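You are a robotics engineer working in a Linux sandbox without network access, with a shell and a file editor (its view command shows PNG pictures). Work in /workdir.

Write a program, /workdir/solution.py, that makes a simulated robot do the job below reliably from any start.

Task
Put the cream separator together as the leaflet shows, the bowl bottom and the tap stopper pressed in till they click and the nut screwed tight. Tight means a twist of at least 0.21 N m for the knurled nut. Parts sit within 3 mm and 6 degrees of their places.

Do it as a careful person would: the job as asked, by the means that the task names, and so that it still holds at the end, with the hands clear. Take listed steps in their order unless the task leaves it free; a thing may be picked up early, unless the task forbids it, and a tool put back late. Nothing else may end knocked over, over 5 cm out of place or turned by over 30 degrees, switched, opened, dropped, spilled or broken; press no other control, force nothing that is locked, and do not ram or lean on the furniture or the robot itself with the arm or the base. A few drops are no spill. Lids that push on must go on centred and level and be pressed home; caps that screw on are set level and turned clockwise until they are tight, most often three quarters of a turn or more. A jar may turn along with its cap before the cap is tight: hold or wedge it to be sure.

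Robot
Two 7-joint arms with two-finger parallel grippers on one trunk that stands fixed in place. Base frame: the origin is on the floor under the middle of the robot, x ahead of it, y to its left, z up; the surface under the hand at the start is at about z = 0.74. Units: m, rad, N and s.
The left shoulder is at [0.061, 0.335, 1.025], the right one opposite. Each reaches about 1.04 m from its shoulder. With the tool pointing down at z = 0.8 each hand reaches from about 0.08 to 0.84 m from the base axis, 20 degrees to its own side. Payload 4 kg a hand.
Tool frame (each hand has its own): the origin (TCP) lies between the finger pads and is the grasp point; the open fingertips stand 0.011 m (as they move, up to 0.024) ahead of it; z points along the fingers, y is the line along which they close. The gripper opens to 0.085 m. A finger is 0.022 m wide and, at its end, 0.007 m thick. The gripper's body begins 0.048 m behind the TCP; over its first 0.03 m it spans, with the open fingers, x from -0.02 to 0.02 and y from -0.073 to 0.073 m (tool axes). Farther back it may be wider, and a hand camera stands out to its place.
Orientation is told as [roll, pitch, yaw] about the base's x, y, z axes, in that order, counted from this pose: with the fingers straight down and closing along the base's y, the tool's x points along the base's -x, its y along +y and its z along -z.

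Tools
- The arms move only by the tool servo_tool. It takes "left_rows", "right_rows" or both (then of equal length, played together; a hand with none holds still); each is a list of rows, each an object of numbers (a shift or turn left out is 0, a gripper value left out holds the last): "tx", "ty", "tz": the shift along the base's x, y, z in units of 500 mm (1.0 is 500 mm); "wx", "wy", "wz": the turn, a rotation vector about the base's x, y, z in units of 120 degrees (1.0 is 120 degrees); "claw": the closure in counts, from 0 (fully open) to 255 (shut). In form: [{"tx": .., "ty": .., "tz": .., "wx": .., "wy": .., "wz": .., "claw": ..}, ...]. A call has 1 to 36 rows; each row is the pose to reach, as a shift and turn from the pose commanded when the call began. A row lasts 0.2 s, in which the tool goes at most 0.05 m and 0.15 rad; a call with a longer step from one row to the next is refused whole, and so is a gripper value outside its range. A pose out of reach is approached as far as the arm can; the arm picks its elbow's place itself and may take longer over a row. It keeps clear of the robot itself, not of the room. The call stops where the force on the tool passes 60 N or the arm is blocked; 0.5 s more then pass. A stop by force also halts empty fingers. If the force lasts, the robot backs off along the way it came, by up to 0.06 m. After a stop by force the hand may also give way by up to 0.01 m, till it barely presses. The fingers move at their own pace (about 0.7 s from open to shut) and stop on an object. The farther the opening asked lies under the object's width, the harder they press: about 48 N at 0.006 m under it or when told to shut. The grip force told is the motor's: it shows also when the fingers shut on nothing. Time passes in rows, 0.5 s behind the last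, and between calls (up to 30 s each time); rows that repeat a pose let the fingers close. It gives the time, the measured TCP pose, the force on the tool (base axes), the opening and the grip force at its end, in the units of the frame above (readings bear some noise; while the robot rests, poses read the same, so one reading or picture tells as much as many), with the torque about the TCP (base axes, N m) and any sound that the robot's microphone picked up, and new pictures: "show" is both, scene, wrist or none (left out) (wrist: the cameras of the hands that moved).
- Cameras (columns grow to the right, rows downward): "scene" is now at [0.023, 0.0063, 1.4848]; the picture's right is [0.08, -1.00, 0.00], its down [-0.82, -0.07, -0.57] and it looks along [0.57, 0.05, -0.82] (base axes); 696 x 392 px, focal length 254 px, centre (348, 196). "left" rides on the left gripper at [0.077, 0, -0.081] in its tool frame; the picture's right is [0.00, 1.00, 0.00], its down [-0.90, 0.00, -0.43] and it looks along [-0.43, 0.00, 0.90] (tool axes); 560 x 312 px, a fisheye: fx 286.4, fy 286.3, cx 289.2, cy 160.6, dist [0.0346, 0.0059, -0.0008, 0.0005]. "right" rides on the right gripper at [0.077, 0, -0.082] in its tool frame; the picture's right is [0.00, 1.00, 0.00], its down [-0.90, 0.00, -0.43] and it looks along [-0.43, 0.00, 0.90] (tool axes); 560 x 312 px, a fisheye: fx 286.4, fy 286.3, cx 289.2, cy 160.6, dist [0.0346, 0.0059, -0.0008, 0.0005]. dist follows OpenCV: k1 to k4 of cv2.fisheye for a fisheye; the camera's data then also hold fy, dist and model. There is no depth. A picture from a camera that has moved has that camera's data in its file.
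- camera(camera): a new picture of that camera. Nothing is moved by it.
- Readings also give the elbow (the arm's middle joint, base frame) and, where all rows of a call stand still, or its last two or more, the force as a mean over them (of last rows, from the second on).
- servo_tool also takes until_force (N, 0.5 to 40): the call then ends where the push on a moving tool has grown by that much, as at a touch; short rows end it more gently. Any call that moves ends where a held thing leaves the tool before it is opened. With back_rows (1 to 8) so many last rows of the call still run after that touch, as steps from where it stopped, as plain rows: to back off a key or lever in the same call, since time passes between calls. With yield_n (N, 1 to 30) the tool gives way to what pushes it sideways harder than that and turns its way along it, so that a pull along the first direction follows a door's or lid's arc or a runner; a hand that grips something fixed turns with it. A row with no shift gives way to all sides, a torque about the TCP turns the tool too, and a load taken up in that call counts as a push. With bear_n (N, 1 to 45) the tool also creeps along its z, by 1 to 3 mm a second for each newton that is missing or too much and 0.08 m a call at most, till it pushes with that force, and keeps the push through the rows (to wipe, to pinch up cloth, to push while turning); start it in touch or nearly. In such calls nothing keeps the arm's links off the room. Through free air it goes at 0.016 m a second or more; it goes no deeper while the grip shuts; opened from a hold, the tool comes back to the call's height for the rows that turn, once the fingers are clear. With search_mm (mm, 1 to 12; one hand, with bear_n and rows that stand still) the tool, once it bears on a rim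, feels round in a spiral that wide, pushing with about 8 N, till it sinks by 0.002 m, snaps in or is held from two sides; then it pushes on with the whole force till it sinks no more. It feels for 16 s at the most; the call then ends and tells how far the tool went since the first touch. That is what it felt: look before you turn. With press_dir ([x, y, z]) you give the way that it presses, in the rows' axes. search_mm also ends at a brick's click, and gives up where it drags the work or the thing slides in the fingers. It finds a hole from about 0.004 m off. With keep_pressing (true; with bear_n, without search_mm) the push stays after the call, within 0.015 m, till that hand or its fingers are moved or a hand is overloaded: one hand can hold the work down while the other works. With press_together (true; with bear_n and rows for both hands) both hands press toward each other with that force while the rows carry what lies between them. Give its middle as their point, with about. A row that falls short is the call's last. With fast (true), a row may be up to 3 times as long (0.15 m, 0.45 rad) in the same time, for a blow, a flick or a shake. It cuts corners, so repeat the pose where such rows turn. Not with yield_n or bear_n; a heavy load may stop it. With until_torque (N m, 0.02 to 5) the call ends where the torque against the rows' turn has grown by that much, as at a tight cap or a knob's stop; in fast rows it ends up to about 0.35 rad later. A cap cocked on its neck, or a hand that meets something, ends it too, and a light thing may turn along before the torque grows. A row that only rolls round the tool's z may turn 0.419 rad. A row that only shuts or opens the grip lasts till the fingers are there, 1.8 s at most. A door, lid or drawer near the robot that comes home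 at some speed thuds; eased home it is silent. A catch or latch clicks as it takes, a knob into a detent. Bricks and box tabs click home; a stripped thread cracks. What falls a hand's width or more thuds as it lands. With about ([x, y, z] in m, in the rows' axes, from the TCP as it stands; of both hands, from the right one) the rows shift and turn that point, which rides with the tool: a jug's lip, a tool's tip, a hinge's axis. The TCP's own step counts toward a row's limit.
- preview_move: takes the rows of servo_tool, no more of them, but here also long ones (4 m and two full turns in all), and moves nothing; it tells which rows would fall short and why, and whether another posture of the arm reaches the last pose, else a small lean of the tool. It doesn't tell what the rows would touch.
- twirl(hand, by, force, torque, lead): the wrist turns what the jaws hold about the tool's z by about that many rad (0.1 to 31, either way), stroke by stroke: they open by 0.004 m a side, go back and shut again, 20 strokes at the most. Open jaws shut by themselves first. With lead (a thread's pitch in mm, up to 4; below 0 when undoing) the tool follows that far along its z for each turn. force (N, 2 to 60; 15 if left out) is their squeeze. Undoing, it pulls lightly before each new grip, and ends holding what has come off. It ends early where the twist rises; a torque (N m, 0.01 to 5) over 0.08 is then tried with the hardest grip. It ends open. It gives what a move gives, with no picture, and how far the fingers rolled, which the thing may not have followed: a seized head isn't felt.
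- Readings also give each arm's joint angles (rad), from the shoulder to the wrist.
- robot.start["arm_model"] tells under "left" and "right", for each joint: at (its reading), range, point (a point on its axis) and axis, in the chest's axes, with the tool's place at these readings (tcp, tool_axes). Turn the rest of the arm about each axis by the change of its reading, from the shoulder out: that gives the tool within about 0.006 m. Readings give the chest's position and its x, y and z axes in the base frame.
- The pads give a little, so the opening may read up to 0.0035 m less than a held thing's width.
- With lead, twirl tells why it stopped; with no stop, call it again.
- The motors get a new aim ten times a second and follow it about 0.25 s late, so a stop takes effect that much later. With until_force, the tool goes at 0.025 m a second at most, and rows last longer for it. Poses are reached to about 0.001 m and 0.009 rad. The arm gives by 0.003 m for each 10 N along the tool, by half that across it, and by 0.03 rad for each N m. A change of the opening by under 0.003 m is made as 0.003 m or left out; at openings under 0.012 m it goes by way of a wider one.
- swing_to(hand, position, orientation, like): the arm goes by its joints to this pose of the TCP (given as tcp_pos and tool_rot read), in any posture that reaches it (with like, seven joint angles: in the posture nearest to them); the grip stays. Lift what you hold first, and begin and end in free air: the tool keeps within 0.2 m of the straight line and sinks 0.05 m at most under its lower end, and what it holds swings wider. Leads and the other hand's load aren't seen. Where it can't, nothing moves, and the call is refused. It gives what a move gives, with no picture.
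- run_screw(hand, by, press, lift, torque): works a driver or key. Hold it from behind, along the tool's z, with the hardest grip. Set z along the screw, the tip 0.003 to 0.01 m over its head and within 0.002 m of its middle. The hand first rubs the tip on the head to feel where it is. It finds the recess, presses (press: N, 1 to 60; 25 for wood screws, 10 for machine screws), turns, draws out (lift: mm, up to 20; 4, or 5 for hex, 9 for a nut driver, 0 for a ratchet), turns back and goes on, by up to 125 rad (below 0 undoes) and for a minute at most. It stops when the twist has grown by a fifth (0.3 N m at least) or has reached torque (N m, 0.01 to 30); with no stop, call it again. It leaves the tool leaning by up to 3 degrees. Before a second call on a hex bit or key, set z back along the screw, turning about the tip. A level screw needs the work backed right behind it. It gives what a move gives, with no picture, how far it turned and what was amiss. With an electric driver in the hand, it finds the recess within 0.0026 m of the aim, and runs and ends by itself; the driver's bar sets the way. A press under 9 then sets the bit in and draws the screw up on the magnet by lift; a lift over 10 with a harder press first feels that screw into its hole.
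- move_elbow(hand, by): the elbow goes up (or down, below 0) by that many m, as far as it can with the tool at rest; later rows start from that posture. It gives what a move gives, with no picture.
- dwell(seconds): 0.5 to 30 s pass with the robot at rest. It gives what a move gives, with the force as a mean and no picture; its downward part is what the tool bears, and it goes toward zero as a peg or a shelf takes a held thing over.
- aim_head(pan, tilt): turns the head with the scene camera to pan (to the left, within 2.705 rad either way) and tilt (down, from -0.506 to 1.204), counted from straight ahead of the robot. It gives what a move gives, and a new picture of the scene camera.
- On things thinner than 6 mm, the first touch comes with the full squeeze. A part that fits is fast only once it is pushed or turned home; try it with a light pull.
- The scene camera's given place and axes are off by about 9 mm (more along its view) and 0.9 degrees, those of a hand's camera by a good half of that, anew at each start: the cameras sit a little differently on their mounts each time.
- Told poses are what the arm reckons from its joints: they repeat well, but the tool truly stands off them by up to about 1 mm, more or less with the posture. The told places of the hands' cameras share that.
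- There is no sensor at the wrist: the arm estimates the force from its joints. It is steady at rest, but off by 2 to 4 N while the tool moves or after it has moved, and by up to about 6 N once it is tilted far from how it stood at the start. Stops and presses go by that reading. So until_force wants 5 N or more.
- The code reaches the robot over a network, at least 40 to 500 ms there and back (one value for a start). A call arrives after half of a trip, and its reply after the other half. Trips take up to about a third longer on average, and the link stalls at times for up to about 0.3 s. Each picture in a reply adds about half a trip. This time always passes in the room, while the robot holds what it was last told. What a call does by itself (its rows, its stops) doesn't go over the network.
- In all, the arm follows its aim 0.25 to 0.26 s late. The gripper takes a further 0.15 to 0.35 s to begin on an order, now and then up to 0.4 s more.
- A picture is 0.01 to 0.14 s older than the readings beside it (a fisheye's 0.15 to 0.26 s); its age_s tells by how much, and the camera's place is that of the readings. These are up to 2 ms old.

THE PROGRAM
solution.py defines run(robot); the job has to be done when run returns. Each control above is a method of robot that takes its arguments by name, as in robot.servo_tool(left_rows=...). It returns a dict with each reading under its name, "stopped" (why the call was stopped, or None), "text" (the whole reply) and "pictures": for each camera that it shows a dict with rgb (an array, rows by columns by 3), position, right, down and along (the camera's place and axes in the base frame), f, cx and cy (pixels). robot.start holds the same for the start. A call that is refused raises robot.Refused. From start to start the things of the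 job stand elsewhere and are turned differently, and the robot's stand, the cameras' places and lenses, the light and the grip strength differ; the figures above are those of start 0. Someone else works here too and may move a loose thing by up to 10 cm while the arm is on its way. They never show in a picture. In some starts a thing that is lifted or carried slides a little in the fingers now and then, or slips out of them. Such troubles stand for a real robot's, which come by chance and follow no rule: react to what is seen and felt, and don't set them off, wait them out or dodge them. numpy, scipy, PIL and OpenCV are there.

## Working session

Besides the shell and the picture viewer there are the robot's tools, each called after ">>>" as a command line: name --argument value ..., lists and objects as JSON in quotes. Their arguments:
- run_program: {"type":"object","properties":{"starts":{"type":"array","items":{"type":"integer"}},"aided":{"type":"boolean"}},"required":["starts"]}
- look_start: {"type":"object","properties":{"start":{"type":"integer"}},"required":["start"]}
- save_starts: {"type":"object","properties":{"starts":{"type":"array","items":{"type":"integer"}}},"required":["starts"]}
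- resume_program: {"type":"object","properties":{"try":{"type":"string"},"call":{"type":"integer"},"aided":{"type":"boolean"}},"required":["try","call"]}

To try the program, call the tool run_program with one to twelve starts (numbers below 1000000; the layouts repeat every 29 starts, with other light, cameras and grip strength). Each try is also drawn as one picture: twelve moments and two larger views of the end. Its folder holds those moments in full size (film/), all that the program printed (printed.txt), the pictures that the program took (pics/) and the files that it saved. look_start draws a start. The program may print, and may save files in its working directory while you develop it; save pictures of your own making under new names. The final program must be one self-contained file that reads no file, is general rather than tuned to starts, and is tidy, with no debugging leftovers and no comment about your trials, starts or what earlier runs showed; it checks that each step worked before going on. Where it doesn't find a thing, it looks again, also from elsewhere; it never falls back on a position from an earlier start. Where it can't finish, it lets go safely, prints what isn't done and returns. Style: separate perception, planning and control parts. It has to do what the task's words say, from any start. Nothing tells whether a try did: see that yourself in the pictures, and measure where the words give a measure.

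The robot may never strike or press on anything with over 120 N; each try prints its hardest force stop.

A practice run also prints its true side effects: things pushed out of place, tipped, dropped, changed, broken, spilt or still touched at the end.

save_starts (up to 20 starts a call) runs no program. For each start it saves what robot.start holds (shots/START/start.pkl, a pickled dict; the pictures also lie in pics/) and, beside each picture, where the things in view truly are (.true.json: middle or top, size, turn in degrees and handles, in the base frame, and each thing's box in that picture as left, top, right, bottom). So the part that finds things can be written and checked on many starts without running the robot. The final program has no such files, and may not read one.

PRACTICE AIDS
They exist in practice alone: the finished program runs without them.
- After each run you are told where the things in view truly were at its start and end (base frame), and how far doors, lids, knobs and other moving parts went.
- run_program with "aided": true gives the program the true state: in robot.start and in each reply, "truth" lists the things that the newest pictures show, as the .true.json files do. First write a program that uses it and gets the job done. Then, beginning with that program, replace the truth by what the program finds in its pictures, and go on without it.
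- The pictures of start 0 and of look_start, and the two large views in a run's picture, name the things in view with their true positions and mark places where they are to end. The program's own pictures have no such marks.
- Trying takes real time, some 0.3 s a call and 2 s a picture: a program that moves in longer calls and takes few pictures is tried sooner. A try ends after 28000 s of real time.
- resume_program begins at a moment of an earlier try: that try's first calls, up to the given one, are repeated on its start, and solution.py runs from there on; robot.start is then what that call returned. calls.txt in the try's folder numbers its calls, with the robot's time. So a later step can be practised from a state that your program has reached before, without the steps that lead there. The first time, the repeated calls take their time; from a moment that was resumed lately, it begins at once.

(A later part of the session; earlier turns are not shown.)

View /workdir/my/a.png

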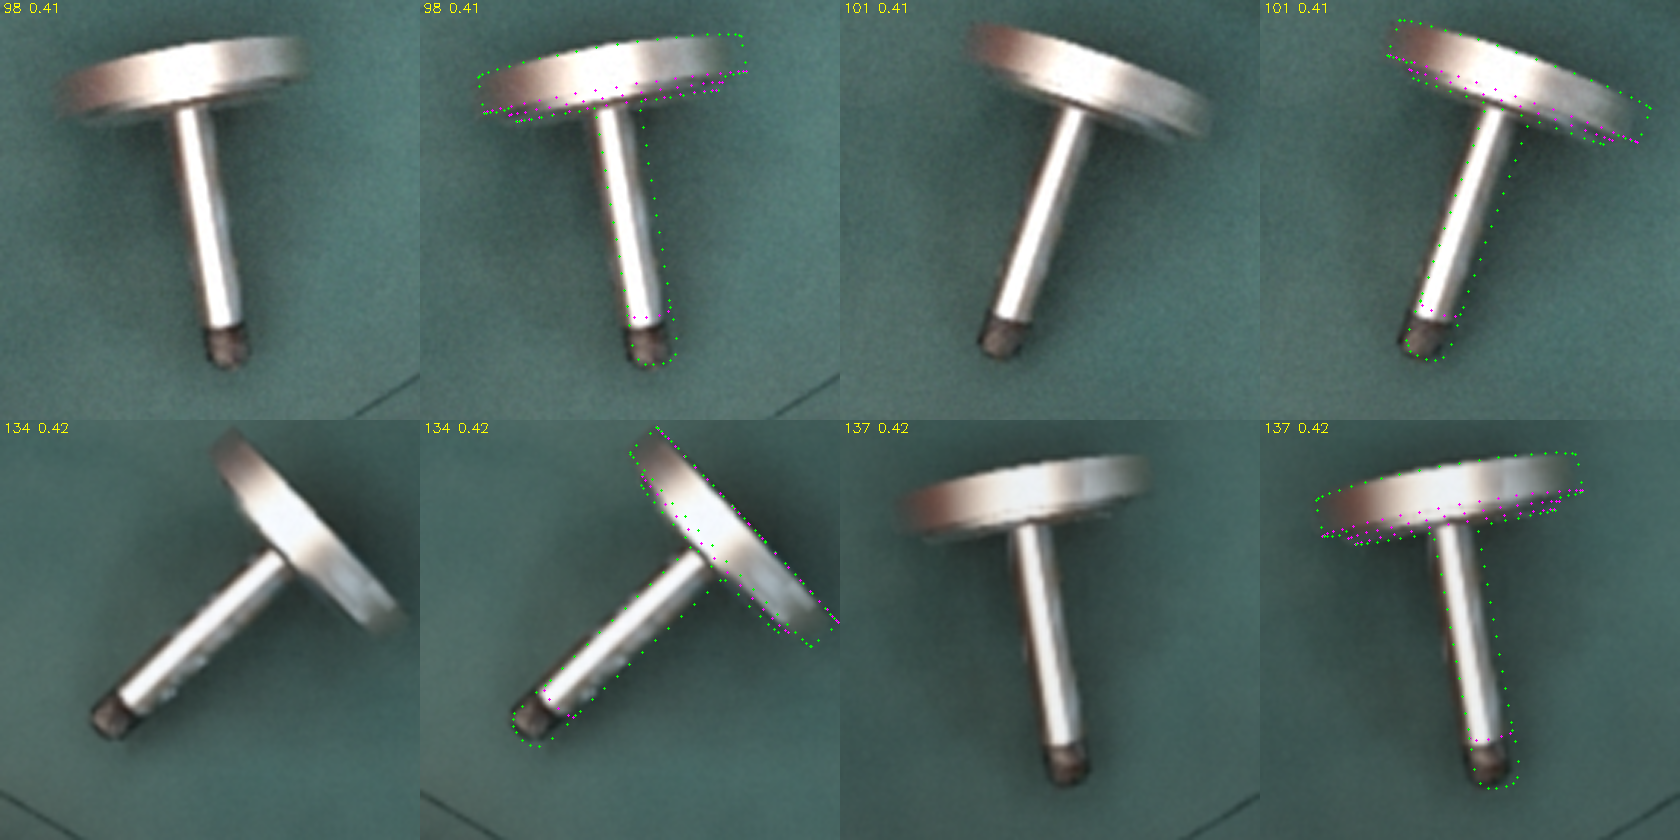

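```bash
cd /workdir; wc -l src/*.py; cat src/d_tracking.py
```

```text
   349 src/a_geometry.py
   114 src/b_shapes.py
   286 src/c_camera.py
   270 src/d_search.py
   204 src/d_tracking.py
   121 src/e_kinematics.py
   588 src/f_planning.py
   119 src/g_control.py
   637 src/h_job.py
  2688 total


# ======================================================================================
# Perception: keeping track of the parts
# ======================================================================================

PLAIN = 0.62  # the score from which no better fit is looked for
FAIR = 0.48  # the score from which a part is gripped without a second look
SURE = 0.42  # the score from which a fit counts as a find
CHANCE = 0.34  # the score that a wrong fit may reach in clutter
BOARD_PLACES = {"cone disc": [(*peg, 21.5) for peg in DISC_PEGS], "necked disc": [(*NECKED_PEG, 21.5)],
                "rubber ring": [(44, -90, 20)]}
RESTING_TILTS = {  # in the order in which the parts are searched for: the most telling first
    "milk tank": (0,), "skim milk spout": (0,), "cream spout": (0,), "float chamber": (0,), "bowl hood": (0, 12),
    "milk distributor": (0, 20), "milk float": (0,), "tap stopper": (87, 78, 99), "bowl bottom": (111, 117, 105),
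    "knurled nut": (0,), "necked disc": (0,), "rubber ring": (0,), "cone disc": (0,)}


def all_tilts(name):
    return range(0, 91 if name == "rubber ring" else 181, 10 if SHAPES[name].radius > 0.045 else 15)


def alike(a, b, distance, angle):
    return a.name == b.name and np.linalg.norm(a.centre - b.centre) < distance and angle_between(
        a.pose.axis, b.pose.axis) < angle


def fit_resting(thing, views, others, spread=3 * MM):
    """Fits a part that lies somewhere: level on the table or the board, if the views allow that."""
    free = judge(fit(thing, views, stiffness(spread, 20 * spread), others=others), views, others)
    floors = TABLE + MM * np.array([0, 10, *(z for *_, z in BOARD_PLACES.get(thing.name, ()))])
    floor = floors[np.abs(floors - free.pose.p[2]).argmin()]
    if free.pose.tilt > 8 * DEG or abs(floor - free.pose.p[2]) > 4 * MM:
        return free
    flat = thing.at(Pose([*free.pose.p[:2], floor], turn_z(free.pose.yaw)))
    flat = fit(flat, views, stiffness((spread, spread, 0.2 * MM), (0.002, 0.002, 0.1)), (4, 3, 2, 2), others)
    return flat if judge(flat, views, others).score > 0.92 * free.score else free


def fit_fallen(thing, views, others):
    """Fits a part that may lie in any way: near its first estimate, or the other way up."""
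    poses = [thing.pose]
    if thing.shape.symmetric and thing.name != "rubber ring":
        poses.append(thing.pose.turned(turn(np.pi * thing.pose.R[:, 0]), thing.centre))
    starts = [pose.raised(rise * MM) for pose in poses for rise in (0, -6, 6)]
    rough = [fit(thing.at(pose), views, stiffness(6 * MM, 0.15), (12, 8, 6), others) for pose in starts]
    fits = [fit_resting(found, views, others) for found in rough]
    for found in fits:
        sunk = TABLE - found.pose.place(found.shape.hull)[:, 2].min()
        found.score -= 0.07 * max(sunk / MM - 2, 0)
    return max(fits, key=lambda found: found.score)


def fit_tipped(thing, views, others):
    """Fits a part that is where it was, but may have been tipped there."""
    fits = [fit_resting(thing, views, others)]
    for tilt, side in itertools.product((15, 30), range(0, 360, 60)):
        start = thing.at(thing.pose.turned(turn(level(side * DEG) * tilt * DEG), thing.centre))
        fits.append(fit_resting(fit(start, views, stiffness(6 * MM, 0.15), (12, 8, 6), others), views, others))
    return max(fits, key=lambda found: found.score + 0.1 * (found is fits[0]))


def fit_upright(thing, views, others):
    """Finds a part that stands upright at the height of its seat, but may be off to a side."""
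    prior = stiffness((2 * MM, 2 * MM, 0.3 * MM), (0.003, 0.003, 0.1))
    return judge(fit(thing, views, prior, (9, 6, 4, 3, 2, 2), others), views, others)


def fit_held(grasped, view, others):
    """Finds a part in the fingers: where it was grasped or, if the view says so, where it has slid to.

    A part that is gripped by its wall may also have swivelled about the grip.
    Poses are taken and given in the tool's frame. Returns the part and whether it has slid.
    """
    tool = view.tool
    expected = grasped.at(tool @ grasped.pose)
    down = -UP + tool.R[:, 1] * tool.R[2, 1]
    edge_count = edge_support(expected, [view], others)[1] + 5
    wall = expected.pose.p - grasped.pose.p[1] * tool.R[:, 1]
    swivel = 0.08 * np.r_[np.cross(expected.pose.axis, expected.centre - wall), expected.pose.axis]

    def attempt(pose, shift, pivot, reaches):
        prior = stiffness((shift, 0.5 * MM, shift), (0.03, pivot, 0.02), tool.R, tool.p - expected.centre)
        prior = np.linalg.inv(np.linalg.inv(prior) + np.outer(swivel, swivel))
        thing = fit(grasped.at(pose), [view], prior, reaches, others)
        found, total = edge_support(thing, [view], others)
        thing.score = CHANCE + (found - CHANCE * (total + 5)) / edge_count
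        return thing

    def slipped(slide, pivot):
        guess = expected.pose.turned(turn(tool.R[:, 1] * pivot * DEG), tool.p).shifted(slide * MM * down)
        thing = attempt(guess, 2 * MM, 0.08, (10, 7, 5, 3, 2, 2))
        thing.score -= min(0.004 * slide + 0.002 * abs(pivot), 0.1)
        return thing

    best = steady = attempt(expected.pose, 0.35 * MM, 0.015, (7, 5, 3, 2, 2))
    for slides, pivots in (((0, 4, 8), (0, -9, 9, -20, 20)), ((0, 7, 14, 22), (0, -30, 30, -45, 45, -60, 60))):
        rival = max((slipped(*pair) for pair in itertools.product(slides, pivots)), key=lambda thing: thing.score)
        if rival.score > max(steady.score + 0.1, best.score, CHANCE):
            best = rival
        if best.score > SURE:
            break
    best.pose = tool.inverse() @ best.pose
    return best, best is not steady


def fit_seated(thing, views, others):
    """Finds a part that was put on its seat: there, or caught somewhere above or beside it."""
    shifts = [rise * UP for rise in (0, -4, 4, 8, 12, 17)] + [6 * level(angle) + 2 * UP for angle in range(6)]
    best = None
    for shift in shifts:
        found = fit(thing.at(thing.pose.shifted(shift * MM)), views, stiffness(2 * MM, 0.05), others=others)
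        judge(found, views, others).score -= 0.05 * shift.any()
        best = found if best is None or found.score > best.score else best
    if not best.shape.symmetric and pipe_score(best, views, others) < CHANCE:
        turned = with_pipe(best, views, others)
        best = judge(turned, views, others) if pipe_score(turned, views, others) > SURE else best
    return best


def fit_pipe(spout, views, others):
    """Finds the pipe of a spout that is on its seat: where it belongs or, if not there, anywhere around."""
    others, fits = [*others, Thing(spout.name, spout.shape.body, spout.pose)], []
    for angles, doubt in ((range(-8, 9, 4), 0.0), (range(12, 349, 4), 0.1)):
        for angle in angles:
            pipe = Thing(spout.name, spout.shape.pipe, spout.pose @ Pose(R=turn_z(angle * DEG)))
            prior = stiffness(0.8 * MM, (0.01, 0.01, 0.1), pivot=pipe.pose.p - pipe.centre)
            fits.append(judge(fit(pipe, views, prior, others=others), views, others))
            fits[-1].score -= doubt
        if max(found.score for found in fits) > SURE:
            break
    return max(fits, key=lambda found: found.score)


class Scene:
    """The fixtures and the parts, as they were last seen.

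    Parts are `loose`, `mounted`, or `missing` from where they were. `misses` are faint finds that the fingers
    did not bear out.
    """

    def __init__(self, base, views):
        self.base, self.table = base, table_top(views)
        flat = stiffness((0.02, 0.02, MM), (0.001, 0.001, 0.1))
        board = fit(find_fixture("board", views, np.arange(0, 360, 4) * DEG), views, flat, (8, 5, 3), [base],
                    by_colour=True)
        self.board = fit(board, views, flat, (3, 2, 2), [base])
        self.board.pose = Pose([*self.board.pose.p[:2], TABLE], turn_z(self.board.pose.yaw))
        self.leaflet = find_fixture("leaflet", views, np.arange(-46, 47, 2) * DEG)
        self.loose, self.mounted, self.missing, self.misses = [], [], [], []
        for name, places in BOARD_PLACES.items():
            for place in places:
                expected = Thing(name, SHAPES[name], Pose(self.board.pose.place(np.multiply(place, MM))))
                found = fit_resting(expected, views, [base], 2 * MM)
                self.loose += [found] * (found.score > CHANCE)
        for name, tilts in RESTING_TILTS.items():
            if sum(thing.name == name for thing in self.loose) < len(BOARD_PLACES.get(name, [name])):
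                found = self.search(name, views, OpenGround, self.everywhere, tilts)
                if found and found.score > SURE:
                    self.loose.append(fit_resting(found, views, self.around(found)))

    @property
    def things(self):
        return [self.base, self.board, self.leaflet, *self.mounted, *self.loose]

    @property
    def everywhere(self):
        """The box around the table, so that no corner which showed badly is left out of a search."""
        return np.outer(self.table.any(1), self.table.any(0))

    def around(self, thing):
        """What may hide the thing. The board lies under the parts and hides none of them."""
        return [other for other in self.things if other is not thing and other is not self.board
                and np.linalg.norm(other.centre - thing.centre) < other.shape.radius + thing.shape.radius + 0.15]

    def is_new(self, thing):
        return not (any(alike(thing, other, 2.5 * MM, 10 * DEG) for other in self.things)
                    or sum(alike(thing, other, 5 * MM, 15 * DEG) for other in self.misses) > 1)

    def search(self, name, views, ground, region, tilts):
        """The likeliest pose of a part in a region, on one kind of ground, or None."""
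        return search(name, views, self.things, ground(views, self.things, region), tilts, self.is_new)

    def bears_out(self, thing, views):
        """Whether the views show the thing by edges that no other thing explains."""
        others = self.around(thing)
        fresh = judge(thing.at(thing.pose), [without_edges(view, others) for view in views], others)
        return min(thing.score, 1.25 * fresh.score) > SURE and self.is_new(thing)

    def confirm(self, thing, views, latest):
        """Brings a loose thing's pose up to date. It counts as missing if the latest views show that it has gone."""
        others = self.around(thing)
        joint = fit_resting(thing, views, others)
        for found in (joint, fit(joint, latest, stiffness(1.5 * MM, 0.02), (8, 6, 4, 3, 2, 2), others)):
            borne_out, visible = edge_support(found, latest, others)
            if borne_out > CHANCE * (visible + 5):
                thing.pose, thing.score = found.pose, joint.score
                return
        if visible > 40 * len(latest):
            self.lose(thing)

    def lose(self, thing):
        self.loose.remove(thing)
        self.missing.append(thing)
```

```bash
cd /workdir; cat src/h_job.py
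```

```text
# ======================================================================================
# The job
# ======================================================================================

NUT = "knurled nut"
CLICKING = ("bowl bottom", "tap stopper")
ON_LOOSE_PARTS = STEPS[STEPS.index("cream spout"):]
ATTEMPTS = 20
SEARCHES = 3
TOUCH = 8.0
PULL = 18.0
NUT_TORQUE = 0.35
NUT_LEAD = 1.2 * MM
SPOUT_PLAY = 2.5 * DEG
TANK_PLAY = 1.3 * MM
TALLEST_PART = 0.1


class Setback(Exception):
    """A step did not go as meant; it can be tried again."""


class Impasse(Exception):
    """The job cannot go on."""


@dataclass
class Load:
    """A part in the fingers, with its pose in the tool's frame and the plan for it."""

    arm: Arm
    plan: Transfer
    grasped: Thing
    held: Thing
    setbacks: int = 0

    @property
    def thing(self):
        return self.held.at(self.arm.pose @ self.held.pose)


def sits(thing, seat, proud=0.0):
    """Whether the thing is on the seat, or no more than so many millimetres proud of it."""
    off = (thing.pose.p - seat.pose.p) / MM
    turned = 0 if thing.shape.symmetric else wrap(thing.pose.yaw - seat.pose.yaw)
    return (thing.name == seat.name and np.hypot(*off[:2]) < 2.7 and -2.7 < off[2] < 2.7 + proud
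            and thing.pose.tilt < 5 * DEG and abs(turned) < 15 * DEG)


class Job:
    def __init__(self, robot):
        self.rig = Rig(robot)
        self.arms = self.rig.arms
        self.scene = self.active = self.load = None
        self.seats, self.shunned, self.reachable, self.surveys = [], [], [], 0
        self.stack_in_doubt, self.misseatings, self.faults = False, 0, []

    @property
    def planner(self):
        return Planner({hand: arm.kinematics for hand, arm in self.arms.items()}, self.scene.things, self.shunned)

    @property
    def seat(self):
        """The part that is due, in its place."""
        return self.seats[len(self.scene.mounted)]

    def off_axis(self, point):
        return np.linalg.norm((point - self.scene.base.pose.p)[:2])

    def setback(self, what, arm, pose):
        """A setback that later plans keep away from the tool pose for."""
        self.shunned.append((arm.hand, pose))
        return Setback(what)

    # ---------------------------------------------------------------- getting about

    def go(self, arm, goal, gap=None):
        """Takes the arm, and what it holds, to a pose by a way with room. An empty hand feels its way down."""
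        self.use(arm)
        if arm.twisted and goal is not arm.parking:
            self.park(arm)
        held = self.load and self.load.held
        path = self.planner.route(arm.hand, arm.aim, goal, max(arm.gap, gap or 0), held)
        if path is None:
            raise self.setback("no way has enough room", arm, goal)
        free = len(path)
        while not held and free and path[free - 1].p[2] < TABLE + TALLEST_PART + fingertip(0):
            free -= 1
        if arm.follow(path[:free], gap) and arm.follow(path[free:], gap, until_force=2 * TOUCH):
            return
        self.stack_in_doubt |= self.off_axis(arm.pose.p) < 0.2
        if held:
            self.check_grip()
        arm.move(arm.kinematics.eased(arm.aim, arm.aim.p[2] + STANDOFF), step=0.02)
        raise self.setback("the arm was stopped on its way", arm, goal)

    def park(self, arm):
        """Takes the arm aside and puts its elbow up again."""
        self.go(arm, arm.parking)
        arm.swing_to(arm.parking)

    def use(self, arm):
        """Only one arm is over the table at a time."""
        if self.active not in (None, arm):
            self.park(self.active)
        self.active = arm

    # ---------------------------------------------------------------- looking

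    def survey(self, arm):
        """Pictures of the arm's half of the table from high above, each time from a little elsewhere."""
        views, shift = [], (0, 0.04, -0.04)[self.surveys // 2 % 3]
        for x, y, lean in ((0.52, 0.42, 20), (0.76, 0.42, 28), (0.76, 0.12, 28), (0.52, 0.12, 20)):
            R = tool_axes(0, lean * DEG)
            eye = np.array([x - abs(shift), (y + shift) * arm.side, TABLE + 0.46])
            arm.move(Pose(eye - R @ arm.mount.p, R))
            views.append(arm.look())
        arm.move(arm.parking)
        arm.gains[:] = colour_gains(views)
        self.surveys += 1
        return views

    def calibrate(self, arm, base):
        """Looks at the base from all around to learn where the hand's camera sits. Returns the base as seen."""
        top, views = base.pose.p + 0.096 * UP, []
        outward = heading(top - arm.kinematics.shoulder)
        above = arm.kinematics.within_reach(Pose(top + 0.25 * UP, tool_axes(outward, 10 * DEG)))
        arm.move(above)
        for side, lean, ahead in ((0, 25, 0.11), (75, 15, 0.09), (130, -15, 0.09), (0, 10, 0.07), (-75, 15, 0.09),
                                  (-130, -15, 0.09)):
            R = turn(level(outward - np.pi / 2) * 12 * DEG * (side != 0)) @ tool_axes(outward + side * DEG, lean * DEG)
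            arm.move(arm.kinematics.within_reach(Pose(top - ahead * R[:, 2], R)), MAX_GAP if side else 0.03)
            views.append(arm.look())
        arm.move(above)
        arm.move(arm.parking)
        base = base.at(base.pose)
        calibrate(arm.mount, views, [base], [stiffness((0.02, 0.02, 0.5 * MM), (0.002, 0.002, 0.1))], views[:2])
        return judge(base, views, ())

    def take_stock(self):
        """Finds the base, calibrates both cameras and arms on it, and notes where everything lies."""
        for arm in self.arms.values():
            arm.move(arm.aim.raised(max(0.0, TABLE + 0.38 - arm.aim.p[2])))
            arm.swing_to(arm.parking) or arm.move(arm.parking)
        for _ in range(3):
            views = {hand: self.survey(arm) for hand, arm in self.arms.items()}
            base = find_fixture("base", views["left"] + views["right"], np.arange(0, 360, 10) * DEG)
            print(f"  base stencil {base.score:.2f}")
            if base.score < SURE:
                continue
            left, right = (self.calibrate(self.arms[hand], base) for hand in HANDS)
            print(f"  base seen {left.score:.2f} {right.score:.2f} {(left.pose.p - right.pose.p) / MM}")
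            if min(left.score, right.score) > 0.6 * SURE and np.linalg.norm(left.pose.p - right.pose.p) < 6 * MM:
                break
        else:
            raise Impasse("the base is nowhere to be seen")
        base.pose = Pose([*(left.pose.p + right.pose.p)[:2] / 2, TABLE],
                         turn_z(heading(left.pose.R[:, 0] + right.pose.R[:, 0])))
        for arm, seen in zip(self.arms.values(), (left, right)):
            arm.offset = (base.pose.p - seen.pose.p) * (1, 1, 0)
            arm.aim = arm.aim.shifted(arm.offset)
            for view in views[arm.hand]:
                view.tool = view.tool.shifted(arm.offset)
                vars(view).pop("open_mask", None)
        self.scene, self.seats = Scene(base, views["left"] + views["right"]), seats_on(base.pose)

    def inspect(self, thing, views, count, distance=0.14, loyalty=0.7):
        """Adds pictures of the thing, from sides that the views lack, till there are so many."""
        while len(views) < count:
            choices = [(cost + (3 if views else loyalty) * (arm is not self.active), arm, pose)
                       for arm in self.arms.values()
                       for cost, pose in self.planner.viewpoints(arm.hand, arm.mount, thing, distance, views)]
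            if not choices:
                raise Setback(f"the {thing.name} is out of the cameras' reach")
            _, arm, pose = min(choices, key=lambda choice: choice[0])
            self.go(arm, pose, MAX_GAP)
            views.append(arm.look())
        return views

    def places_to_search(self, name, last_seen):
        """Takes pictures of ever wider places. Yields them, each time with a region and a kind of ground."""
        scene = self.scene
        if last_seen is not None:
            spot = Thing(name, SHAPES[name], Pose([*last_seen[:2], TABLE + 0.03]))
            views = self.inspect(spot, [], 3, 0.28)
            for thing in [thing for thing in scene.loose if np.linalg.norm((thing.centre - last_seen)[:2]) < 0.2]:
                scene.confirm(thing, views, views)
            yield views, OpenGround, scene.everywhere & near_cells(last_seen, 0.22)
            yield views, Ledges, near_cells(last_seen, 0.16)
        views = []
        for arm in self.arms.values():
            self.go(arm, arm.parking, MAX_GAP)
            views += self.survey(arm)
        yield views, OpenGround, scene.everywhere
        yield views, Ledges, scene.everywhere
        for angle in np.arange(45, 360, 90) * DEG:
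            foot = scene.base.pose.p + 0.07 * level(angle)
            views = self.inspect(Thing(name, SHAPES[name], Pose(foot)), [], 2, 0.18)
            for ground in (OpenGround, Ledges):
                yield views, ground, near_cells(foot, 0.08)

    def look_for(self, name, last_seen=None):
        """Searches for a part till a close look bears it out, and returns it; or else None."""
        scene = self.scene
        if last_seen is not None and name == self.seat.name and self.off_axis(last_seen) < 0.1:
            views = self.inspect(self.seat, [], 2, 0.1)
            found = fit_seated(self.seat, views, scene.around(self.seat))
            if scene.bears_out(found, views):
                return found
        for views, ground, region in self.places_to_search(name, last_seen):
            found = scene.search(name, views, ground, region, RESTING_TILTS[name])
            if not found or found.score < PLAIN:
                found = scene.search(name, views, ground, region, all_tilts(name))
            if found and found.score > 0.7 * SURE:
                views = self.inspect(found, [], 2)
                found = fit_fallen(found, views, scene.around(found))
                if scene.bears_out(found, views):
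                    return found
        return None

    def weed_out(self):
        """Has a close look at the parts that were seen only faintly, in case one was mistaken for another."""
        for thing in [thing for thing in self.scene.loose if thing.score < PLAIN and thing.name not in BOARD_PLACES]:
            if fit_resting(thing, self.inspect(thing, [], 2), self.scene.around(thing)).score < SURE:
                self.scene.lose(thing)
                raise Setback(f"what seemed to be the {thing.name} is something else")

    def check_around(self, thing, views):
        """Brings the thing and its neighbours up to date with the last of the views."""
        for other in list(self.scene.loose):
            if np.linalg.norm(other.centre - thing.centre) < other.shape.radius + thing.shape.radius + 0.04:
                self.scene.confirm(other, views, views[-1:])
        if self.scene.missing:
            raise self.setback(f"the {self.scene.missing[0].name} is not where it was", self.active, self.active.aim)

    # ---------------------------------------------------------------- taking and putting

    def take(self, thing, aside=False):
        """Has a close look at the thing, plans its transfer to its seat or aside, grips it and lifts it."""
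        scene = self.scene
        views = self.inspect(thing, [], 1 + (thing.pose.tilt > 3 * DEG))
        self.check_around(thing, views)
        if thing.score < FAIR:
            thing.pose = fit_tipped(thing, self.inspect(thing, views, len(views) + 1), scene.around(thing)).pose
        plan = (self.planner.put_aside(thing, scene.table) if aside
                else self.planner.next_transfer(thing, self.seat.pose, scene.table))
        if not plan:
            raise self.setback(f"no grip on the {thing.name} has room", self.active, self.active.aim)
        arm, grip, way, planned = self.arms[plan.hand], plan.grip, plan.pick.way, thing.pose
        self.go(arm, plan.pick.tool.shifted(STANDOFF * way), grip.opening * MM)
        self.check_around(thing, [*views, arm.look()])
        tool = change(thing.shape, planned, thing.pose) @ plan.pick.tool
        if rows_between(tool, plan.pick.tool, 5 * MM) > 1:
            raise Setback(f"the {thing.name} lies otherwise than planned for")
        self.stack_in_doubt |= self.off_axis(thing.centre) < 0.07
        near, back = (tool.shifted(share * STANDOFF * way) for share in (0.6, 1))
        if not arm.follow(glide(arm.aim, near) + glide(near, tool, 0.01), until_force=TOUCH + 2):
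            arm.move(back)
            raise self.setback(f"the fingers met something on the way to the {thing.name}", arm, tool)
        arm.grip(grip.closed)
        scene.loose.remove(thing)
        if not grip.holds(arm.gap):
            arm.grip(grip.opening * MM)
            arm.move(back)
            scene.missing.append(thing)
            scene.misses += [thing] * (thing.score < PLAIN)
            raise self.setback(f"the fingers did not close on the {thing.name}", arm, tool)
        grasped = thing.at(arm.pose.inverse() @ thing.pose)
        self.load = Load(arm, plan, grasped, grasped)
        if not arm.move(back, step=0.015, until_force=PULL):
            self.check_grip()
            arm.move(tool, step=0.01)
            self.leave_stuck(thing)
        self.check_load()

    def leave_stuck(self, thing):
        """Lets go of a part that does not come. On its seat it is fast then, or is the nut and wants turning on."""
        arm, way = self.load.arm, self.load.plan.pick.way
        if sits(thing, self.seat, PARTS[thing.name].proud):
            self.rig.fastened = thing.name in CLICKING or thing.name == NUT and self.screw_tight()
        self.release(self.load.thing.pose, way)
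        raise self.setback(f"the {thing.name} does not come loose", arm, arm.aim)

    def check_grip(self):
        """Makes sure that the part is still between the fingers."""
        load = self.load
        load.arm.rest()
        if not load.plan.grip.holds(load.arm.gap):
            self.scene.missing.append(load.thing)
            self.load = None
            raise Setback(f"the {load.held.name} slipped out of the fingers")

    def check_load(self):
        """Sees how the part sits in the fingers now."""
        load = self.load
        view = load.arm.look()
        if not load.plan.grip.holds(load.arm.gap):
            self.check_grip()
        found, slid = fit_held(load.grasped, view, self.scene.around(load.thing))
        if found.score > CHANCE:
            load.held, load.grasped = found, found if slid else load.grasped

    def tool_for(self, target, near):
        """The tool pose, close to a given one, with which the held part is at the target."""
        held = self.load.held
        return change(held.shape, near @ held.pose, target) @ near

    def set_aside(self):
        """Changes the plan for the held part: it goes to a free place on the table."""
        load, planner = self.load, self.planner
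        places = planner.free_places(load.thing, self.scene.table)
        stop = planner.set_down(load.arm.hand, load.thing, load.plan.grip, load.held.pose.inverse(), places)
< truncated lines 315-340 >
...s the fingers and draws back from the part, taken to be at the pose. Returns the part."""
        load, self.load = self.load, None
        load.arm.move(load.arm.aim.raised(max(load.arm.pose.p[2] - load.arm.aim.p[2], 0)))
        load.arm.grip(load.plan.grip.opening * MM)
        self.scene.loose.append(thing := load.held.at(pose))
        load.arm.move(load.arm.aim.shifted(STANDOFF * way), step=0.015)
        return thing

    def lower(self, tool, target, hover):
        """Lowers the held part till it rests.

        If it catches on the way to its seat, it feels for the way in, unless that would drag loose parts along.
        """
        load = self.load
        arm, drop = load.arm, load.plan.place.drop
        enough = max(drop, PARTS[load.held.name].proud * MM) + 2 * MM
        for feel in (False,) if load.held.name in ON_LOOSE_PARTS else (True, False):
            arm.move(arm.aim.raised(tool.p[2] + (drop or -4 * MM) - arm.aim.p[2]), step=0.006, until_force=TOUCH)
            if not load.plan.grip.holds(arm.gap):
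                self.check_grip()
            print(f"  {load.held.name}: rests {(load.thing.pose.p[2] - target.p[2]) / MM:.1f} mm over its place")
            if load.thing.pose.p[2] - target.p[2] < enough or not load.plan.final:
                return
            self.stack_in_doubt = True
            if feel:
                arm.bear(TOUCH, search_mm=4)
        arm.move(arm.aim.raised(tool.p[2] + hover - arm.aim.p[2]), step=0.01, until_force=PULL)
        raise self.setback(f"the {load.held.name} caught on its way down", arm, tool)

    # ---------------------------------------------------------------- making fast

    def screw_tight(self):
        """Starts the nut on its thread under a light push, and turns it down. Tells whether it got tight."""
        arm = self.load.arm
        arm.bear(TOUCH)
        for _ in range(6):
            stop = arm.twirl(25, NUT_TORQUE, NUT_LEAD)
            print(f"  twirled: {(self.load.thing.pose.p[2] - self.seat.pose.p[2]) / MM:.1f} {stop[:20]}")
            if stop:
                break
        return "twist" in stop

    def press_home(self, thing):
        """Presses on top of the part with shut fingers, harder and harder, till it clicks."""
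        hand, way = self.planner.press(thing.pose.place(thing.shape.high[2] * UP))
        if not hand:
            raise Setback(f"the top of the {thing.name} is out of reach")
        arm, (over, near) = self.arms[hand], way
        self.go(arm, over)
        arm.grip(0.0)
        arm.move(near.raised(-2 * PRESS_REACH), step=0.005, until_force=TOUCH)
        for force in (20, 32, 45):
            if not self.rig.fastened:
                arm.bear(force, rows=8)
                print(f"  pressed {force}: {(arm.pose.p[2] - near.p[2] + PRESS_REACH) / MM:.1f} {self.rig.fastened}")
        if not self.rig.fastened:
            arm.move(arm.aim.raised(-0.018), step=0.002)
        arm.move(over, step=0.015)

    def turn_spout(self, spout, angle):
        """Turns a mounted spout by pushing the end of its pipe round."""
        hand, way = self.planner.turn_by_pipe(spout, angle)
        if not hand:
            raise Setback(f"the pipe of the {spout.name} is out of reach")
        arm, (over, first, *arc, away) = self.arms[hand], way
        self.go(arm, over, FORK.opening * MM)
        self.stack_in_doubt = True
        if not (arm.move(first, step=0.01, until_force=TOUCH + 2) and arm.follow(arc, until_force=TOUCH + 2)):
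            arm.move(arm.aim.shifted(over.p - first.p), step=0.015)
            raise self.setback(f"the fingers met something at the {spout.name}", arm, first)
        arm.move(away, step=0.015)

    def shift_tank(self, stopper, shift):
        """Shifts the tank, and the loose parts under it as far as they follow, by the knob of its stopper."""
        hand, way = self.planner.shift_by_knob(stopper, shift)
        if not hand:
            raise Setback(f"the knob of the {stopper.name} is out of reach")
        arm, (over, first, last, away) = self.arms[hand], way
        self.go(arm, over, KNOB.opening * MM)
        if not arm.move(first, step=0.01, until_force=TOUCH + 2):
            arm.move(over, step=0.015)
            raise self.setback(f"the fingers met something at the {stopper.name}", arm, first)
        arm.grip(KNOB.closed)
        arm.move(last, step=MM, until_force=PULL)
        arm.grip(KNOB.opening * MM)
        arm.move(away, step=0.015)

    # ---------------------------------------------------------------- checking

    def check_seat(self, thing, seat, views, proud=0.0):
        """Looks whether the part sits on the seat, if need be from more sides, and notes its pose."""
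        others = self.scene.around(thing)
        for count in (2, 4):
            found = fit_seated(seat, self.inspect(thing, views, count, 0.1), others)
            print(f"  {thing.name}: seen at {(found.pose.p - seat.pose.p) / MM} tilt {found.pose.tilt / DEG:.1f} yaw {wrap(found.pose.yaw - seat.pose.yaw) / DEG * (not thing.shape.symmetric):.1f} score {found.score:.2f}")
            if found.score > SURE and sits(found, seat, proud):
                break
        thing.pose = found.pose
        return found.score > 0.7 * SURE and sits(found, seat, proud)

    def check_top(self):
        """Makes sure that the topmost part, unless it is fast, still sits. If not, it counts as missing again."""
        scene = self.scene
        if scene.mounted and not PARTS[scene.mounted[-1].name].proud:
            if not self.check_seat(top := scene.mounted[-1], self.seats[len(scene.mounted) - 1], []):
                scene.missing.append(scene.mounted.pop())
                raise Setback(f"the {top.name} has been shifted")
        self.stack_in_doubt = False

    def mend_spouts(self):
        """Turns back the lowest mounted spout whose pipe points the wrong way. Tells whether there was one."""
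        views = []
        for spout, seat in zip(self.scene.mounted, self.seats):
            if spout.shape.symmetric:
                continue
            pipe, others = Thing(spout.name, spout.shape.pipe, spout.pose), self.scene.around(spout)
            for count in (1, len(views) + 2, len(views) + 3):
                found = fit_pipe(seat, self.inspect(pipe, views, count), others)
                needed = wrap(seat.pose.yaw - found.pose.yaw)
                print(f"  {spout.name}: seen at yaw {-needed / DEG:.1f} score {found.score:.2f}")
                if found.score > SURE and abs(needed) < SPOUT_PLAY:
                    break
            if found.score > SURE:
                spout.pose = Pose(seat.pose.p, turn_z(found.pose.yaw))
                if abs(needed) >= SPOUT_PLAY:
                    self.turn_spout(spout, np.clip(needed, -30 * DEG, 30 * DEG))
                    return True
        return False

    def mend_tank(self):
        """Once the stopper is in, brings the tank back onto the axis if it is off. Tells whether it was."""
        if len(self.scene.mounted) < len(STEPS):
            return False
        stopper, seat = self.scene.mounted[-1], self.seats[-1]
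        found = fit_upright(seat, self.inspect(stopper, [], 2, 0.1), self.scene.around(stopper))
        shift = (seat.pose.p - found.pose.p) * (1, 1, 0)
        print(f"  tank: seen at {-shift / MM} score {found.score:.2f}")
        if found.score < SURE or np.linalg.norm(shift) < TANK_PLAY:
            return False
        stopper.pose = seat.pose.shifted(-shift)
        self.shift_tank(stopper, shift)
        return True

    def true_up(self):
        """Mends what has turned or shifted while parts were put on it. Tells whether all stands true in the end."""
        for _ in range(6):
            amiss = False
            for mend in (self.mend_tank, self.mend_spouts):
                try:
                    amiss |= mend()
                except (Setback, self.rig.robot.Refused) as setback:
                    print(f"Truing the stack: {setback}.")
                    amiss = True
            if not amiss:
                return True
        return False

    # ---------------------------------------------------------------- the steps

    def next_part(self):
        """Finds what is missing, and returns the loose part of the kind that is due, nearest to its seat."""
        scene, name = self.scene, self.seat.name
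        while scene.missing:
            thing = scene.missing[-1]
            found = self.look_for(thing.name, thing.centre)
            scene.missing.remove(thing)
            scene.loose += [found] * bool(found)
        if not any(thing.name == name for thing in scene.loose):
            self.weed_out()
            if not (found := next(filter(None, (self.look_for(name) for _ in range(SEARCHES))), None)):
                raise Impasse(f"the {name} is nowhere to be seen")
            scene.loose.append(found)
        return min((thing for thing in scene.loose if thing.name == name),
                   key=lambda thing: np.linalg.norm(thing.centre - self.seat.centre))

    def gets_shut_in(self, thing):
        """Whether the stack, grown till it is the thing's turn, would leave the hand no room to take the thing."""
        if self.off_axis(thing.centre) > 0.3 or any(alike(thing, seen, 5 * MM, 10 * DEG) for seen in self.reachable):
            return False
        planner, turn_number = self.planner, STEPS.index(thing.name)
        margin = 0.012 * level(heading(thing.centre - self.scene.base.pose.p))
        planner.things = ([other for other in planner.things if other.name not in STEPS[:turn_number + 1]]
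                          + [seat.at(seat.pose.shifted(margin)) for seat in self.seats[:turn_number]])
        if planner.can_take(thing):
            self.reachable.append(thing.at(thing.pose))
            return False
        return True

    def in_the_way(self, thing):
        """A part to be put aside before the thing is mounted: one on the stack, hemming it in, or soon shut in."""
        planner, others = self.planner, [other for other in self.scene.loose if other is not thing]
        if stacked := [other for other in others if self.off_axis(other.pose.p) < 0.05]:
            return max(stacked, key=lambda other: other.pose.p[2])
        hemmed_in = not planner.can_take(thing, bound=12)
        for other in sorted(others, key=lambda other: np.linalg.norm(other.centre - thing.centre)):
            hems = (hemmed_in and np.linalg.norm(other.centre - thing.centre) < 0.25
                    and planner.can_take(thing, other, bound=12))
            if (hems or other.name != thing.name and self.gets_shut_in(other)) and planner.can_take(other, bound=12):
                return other
        return None

    def deliver(self):
        """Puts the held part on its seat and returns it; or aside, if that is the plan or it keeps going wrong."""
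        load = self.load
        if load.setbacks >= 4:
            return self.scene.lose(self.let_go())
        if load.setbacks >= 2:
            self.set_aside()
        thing = self.put()
        if load.plan.final:
            return thing
        if load.plan.grip is not DISC_HOLE or load.setbacks:
            self.shunned.append((load.arm.hand, load.plan.pick.tool))
            self.scene.lose(thing)
        return None

    def attempt(self):
        """One try at the step that is due, from wherever the last one left off."""
        seat, views = self.seat, []
        name, proud = seat.name, PARTS[seat.name].proud
        if not self.load:
            thing = self.next_part()
            if self.stack_in_doubt and self.off_axis(thing.centre) > 0.07:
                self.check_top()
            if name == NUT and not self.rig.fastened or not sits(thing, seat, proud):
                other = self.in_the_way(thing)
                jammed = self.misseatings > 1 and self.off_axis(thing.centre) < 0.07
                self.take(other or thing, aside=bool(other) or jammed)
        if self.load:
            if not (thing := self.deliver()):
                return
            views.append(self.active.look())
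        if name in CLICKING and not self.rig.fastened and self.check_seat(thing, seat, views, proud):
            self.press_home(thing)
            views = []
            if not self.rig.fastened:
                self.take(thing)
        if proud and not self.rig.fastened:
            if not self.load:
                self.scene.lose(thing)
            raise Setback(f"the {name} is not fast")
        if not (seated := self.check_seat(thing, seat, views)) and not proud:
            self.scene.lose(thing)
            self.misseatings += 1
            raise Setback(f"the {name} does not sit right")
        self.scene.loose.remove(thing)
        self.count_as_mounted(seat, seated)

    def count_as_mounted(self, seat, seated):
        """Adds the part to the stack and trues the stack up. Notes what is amiss and cannot be mended."""
        self.scene.mounted.append(top := seat.at(seat.pose))
        self.rig.fastened, self.stack_in_doubt, self.misseatings = False, False, 0
        if not self.true_up() and seat is self.seats[-1]:
            self.faults.append("The spouts and the tank could not be seen to stand true.")
        if not seated and not self.check_seat(top, seat, []):
            self.faults.append(f"The {top.name} is fast, but could not be seen to sit right.")

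    def step(self):
        """Keeps trying till the stack is higher than it has been."""
        goal = len(self.scene.mounted) + 1
        for _ in range(ATTEMPTS):
            try:
                self.attempt()
            except (Setback, self.rig.robot.Refused) as setback:
                print(f"Step {len(self.scene.mounted) + 1}: {setback}.")
                if self.load:
                    self.load.setbacks += 1
            if len(self.scene.mounted) == goal:
                return
        raise Impasse(f"the {self.seat.name} will not go into its place")

    def finish(self):
        """Leaves what is still held, takes the hands clear, and tells what is not done."""
        if self.load:
            with suppress(Setback):
                self.set_aside()
                self.put()
        if self.load:
            self.let_go()
        if arm := self.active:
            try:
                self.go(arm, arm.parking)
            except Setback:
                arm.move(arm.kinematics.eased(arm.aim, arm.parking.p[2]), until_force=2 * TOUCH)
        undone = STEPS[len(self.scene.mounted) if self.scene else 0:]
        self.faults += [f"Not mounted: {', '.join(undone)}."] * bool(undone)
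        print("\n".join(self.faults) or "The separator is assembled.")


def run(robot):
    job = Job(robot)
    try:
        job.take_stock()
        while len(job.scene.mounted) < len(STEPS):
            job.step()
    except (Impasse, robot.Refused) as reason:
        print(f"Cannot go on: {reason}.")
    job.finish()
```

```bash
cd /workdir; sed -n 310,345p src/h_job.py; cat my/lg.py; ls runs/039_start3001 | head -30; python3 my/lg.py 039_start3001 | head -150
```

```text
    def set_aside(self):
        """Changes the plan for the held part: it goes to a free place on the table."""
        load, planner = self.load, self.planner
        places = planner.free_places(load.thing, self.scene.table)
        stop = planner.set_down(load.arm.hand, load.thing, load.plan.grip, load.held.pose.inverse(), places)
        load.plan.place, load.plan.final = stop or load.plan.pick, False

    def put(self):
        """Brings the held part over its target, lowers it there and lets go. Returns the part."""
        load = self.load
        arm, plan = load.arm, load.plan
        target = self.seat.pose if plan.final else plan.place.part
        tool = self.tool_for(target, plan.place.tool)
        hover = max(self.planner.hover(arm.hand, load.held, target, tool), plan.place.drop + 0.012)
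        self.go(arm, tool.raised(hover))
        self.check_load()
        tool = self.tool_for(target, plan.place.tool)
        arm.move(tool.raised(hover), step=0.01)
        self.lower(tool, target, hover)
        if plan.final and load.held.name == NUT:
            self.rig.fastened = self.screw_tight()
        return self.release(target, plan.place.way)

    def let_go(self):
        """Lowers the held part just where it is till it rests, and leaves it there. Returns the part."""
        arm = self.load.arm
        arm.move(arm.aim.raised(TABLE - arm.aim.p[2]), step=0.01, until_force=TOUCH)
        return self.release(self.load.thing.pose, UP)

    def release(self, pose, way):
        """Eases off, opens the fingers and draws back from the part, taken to be at the pose. Returns the part."""
        load, self.load = self.load, None
        load.arm.move(load.arm.aim.raised(max(load.arm.pose.p[2] - load.arm.aim.p[2], 0)))
        load.arm.grip(load.plan.grip.opening * MM)
        self.scene.loose.append(thing := load.held.at(pose))
        load.arm.move(load.arm.aim.shifted(STANDOFF * way), step=0.015)
import sys,re
def short(l):
    l=re.sub(r"servo_tool (l|r)\w+ \{'\w+_rows': (\d+),? ?",r"\1\2 {",re.sub(r"stops so far: \d+, the hardest at \d+ N|, .press_dir.: \[.*?\]","",l)).replace('{}','').replace("'",'').replace('the force on the tool changed by as much as was asked; the','force').replace('  ',' ').replace('[ ','[')
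    l=re.sub(r' w\d+','',l);l=re.sub(r'stopped in row (\d+) \(\w+ hand\):',r'r\1',l).replace('press_dir: [0, 0, -1]','')
    return l.rstrip()[:230]
if __name__=='__main__':
    L=open(f'/workdir/runs/{sys.argv[1]}/log.txt').read().split('\n');n=0
    if len(sys.argv)>2:
        for l in L:
            m=re.match(r'(\d+) ',l)
            if m:n=int(m[1])
            if int(sys.argv[2])<=n<=int(sys.argv[3]) and not re.search(r"_rows': 2\} .*g[\d.]+\s*$",l): print(short(l))
    else:
        out=''
        for l in L:
            m=re.match(r'(\d+) ',l)
            if m:n=int(m[1])
            if l.startswith('=='): print(out);out=f'{l.split()[2]}@{l.split()[-1]}'
            elif l.startswith('   plan'): out+=' '+re.sub(r'.* (l|r)\w+ final(.)\w+ (c\S+) lean(\S+) tilt(\S+) drop(\S+) .*',r'P\1\2 \3 l\4',l)
            elif l.startswith('##'): out+=' |'+re.sub(r'^##\s+([a-z ]+: )?','',l).replace(' mm over its place','').replace('seen at ','').replace('score ','s').replace('tilt ','t').replace('  ',' ')[:60]+(f'@{n}' if not re.search(r'rests|seen at|^##\s+(pressed|started|twirled)',l) else '')
            elif l.startswith('   held'): out+=' h'+re.search(r's(-?[\d.]+) d',l)[1]+('SLID' if 'SLID' in l else '')
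            elif 'left the tool' in l or 'out of reach' in l or 'REFUSED' in l or 'thud' in l: out+=f" <{n} {'left' if 'left the tool' in l else 'reach' if 'reach' in l else l[-30:]}>"
        print(out)
calls.txt
film
film.png
fits.pkl
log.txt
pics
printed.txt
solution.py
state00.pkl
state01.pkl
state02.pkl
state03.pkl
state04.pkl
state05.pkl
state06.pkl
state07.pkl
state08.pkl
state09.pkl
state10.pkl
state11.pkl
state12.pkl
state13.pkl
state14.pkl
state15.pkl
state16.pkl
state17.pkl
state18.pkl
 |base stencil 2.16@30 |base seen 0.68 0.60 [ 1.9 -0.1 0.1]@72
0@72 |ASIDE None 5s@72 PlT c3.5 l-90 h0.50 h0.48 |rests 5.3 |[-0.4 -0.4 -0.1] t0.4 yaw 0.0 s0.65 |pressed 20: 2.1 False |pressed 32: 1.4 True |[-0.2 -0.3 -0.1] t0.1 yaw 0.0 s0.77
1@120 PrT c2.1 l-42 h0.62 h0.50 |rests 3.2 |[-0.1 -0.2 3.6] t0.9 yaw -0.0 s0.42 |[-0.5 -0.4 3.4] t1.7 yaw 0.0 s0.50 |Step 2: the rubber ring does not sit right.@153 |Step 2: the rubber ring is out of the cameras' reach.@208 |Step 2: the rubber ring is out of the cameras' reach.@261 |Step 2: the rubber ring is out of the cameras' reach.@314 |Step 2: the rubber ring is out of the cameras' reach.@367 |Step 2: the rubber ring is out of the cameras' reach.@421 |Step 2: the rubber ring is out of the cameras' reach.@474 |Step 2: the rubber ring is out of the cameras' reach.@527 |Step 2: the rubber ring is out of the cameras' reach.@580 |Step 2: the rubber ring is out of the cameras' reach.@633 |Step 2: the rubber ring is out of the cameras' reach.@686 |Step 2: the rubber ring is out of the cameras' reach.@739 |Step 2: the rubber ring is out of the cameras' reach.@792 |Step 2: the rubber ring is out of the cameras' reach.@845 |Step 2: the rubber ring is out of the cameras' reach.@898 |Step 2: the rubber ring is out of the cameras' reach.@951 |Step 2: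 the rubber ring is out of the cameras' reach.@1004 |[ 0.1 -0.5 1.8] t4.7 yaw 0.0 s0.57
2@1031 PrT c0.6 l20 h0.50 h0.59 |rests 0.3 |[ 0.9 0.7 -0.5] t0.9 yaw 0.0 s0.38 |[ 1.3 0.6 -0.3] t1.0 yaw 0.0 s0.41
3@1062 PrT c1.1 l8 h0.55 h0.54 |rests 13.0 |[-0.2 0.6 0.5] t0.5 yaw -0.0 s0.76
4@1087 PrT c0.9 l8 h0.56 h0.53 |rests 8.1 |[ 0.1 -0. -0.8] t0.4 yaw 0.0 s0.75
5@1112 PrT c0.6 l8 h0.53 h0.51 |rests 3.6 |[ 0.1 -0.4 -0.3] t0.5 yaw 0.0 s0.71
6@1137 PrT c0.7 l8 h0.58 h0.53 |rests 2.5 |[-0.3 0.1 -0.5] t0.6 yaw 0.0 s0.64
7@1162 PrT c0.6 l8 h0.55 h0.53 |rests 2.8 |[ 0.  0.3 -0.6] t0.5 yaw 0.0 s0.66
8@1187 PrT c0.8 l16 h0.55 h0.59 |rests 3.0 |[-0.4 0.6 -0.2] t0.7 yaw 0.0 s0.69
9@1212 PrT c0.6 l10 h0.67 h0.63 |rests -1.1 |[-0.5 0.1 -0.2] t0.4 yaw 0.0 s0.61
10@1237 PrT c0.4 l20 h0.58 h0.60 |rests 0.1 |[ 0.2 -0.9 0.5] t0.2 yaw -0.0 s0.72
11@1261 PlT c2.2 l0 h0.84 h0.82 |rests 9.2 |6.5  |4.9  |2.2 the twist at the wri |[-0.3 0.2 0.7] t0.2 yaw 0.0 s0.83
12@1292 PlF c1.0 l24 h0.71 h0.69 |rests -0.5 PlT c1.7 l-12 h0.72 h0.74 |rests 0.6 |[-0.3 0.3 0.9] t0.1 yaw -0.2 s0.75 |yaw -0.0 s0.71
13@1355 PlT c0.2 l-0 h0.73 h0.76 |rests -0.3 |[ 0.4 -0.7 -0.1] t0.7 yaw -0.1 s0.73 |yaw -0.1 s0.72 |yaw 0.4 s0.79
14@1383 PlT c0.2 l0 h0.58 h0.56 |rests -0.6 |[ 0.3 0.8 -0.2] t0.6 yaw 0.0 s0.78 |yaw -0.2 s0.65 |yaw 0.3 s0.77
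15@1411 PrT c2.5 l38 h0.62 h0.59 |rests -0.5 |[ 1. -1.  3.8] t3.1 yaw -0.0 s0.64 |[-0.  0.3 -1. ] t1.1 yaw -0.0 s0.69 |yaw 0.1 s0.64 |yaw 0.4 s0.77
16@1450 PlT c2.2 l-24 h0.14 h0.47SLID |rests 1.6 |[ 0.3 -0.  0.2] t0.3 yaw 0.0 s0.57 |yaw -0.7 s0.79 |yaw 0.2 s0.74
17@1478 PrT c1.6 l58 h0.59 h0.56 |rests 1.9 |[-0.2 -0. -0.9] t0.5 yaw 0.0 s0.76 |pressed 20: 4.2 True |[0.2 0.6 0.3] t0.4 yaw -0.0 s0.82 |[-0.4 1.2 0. ] s0.80 |yaw -0.7 s0.79 |yaw 0.3 s0.74
18@1530 |The separator is assembled.@1531
18@1531
```

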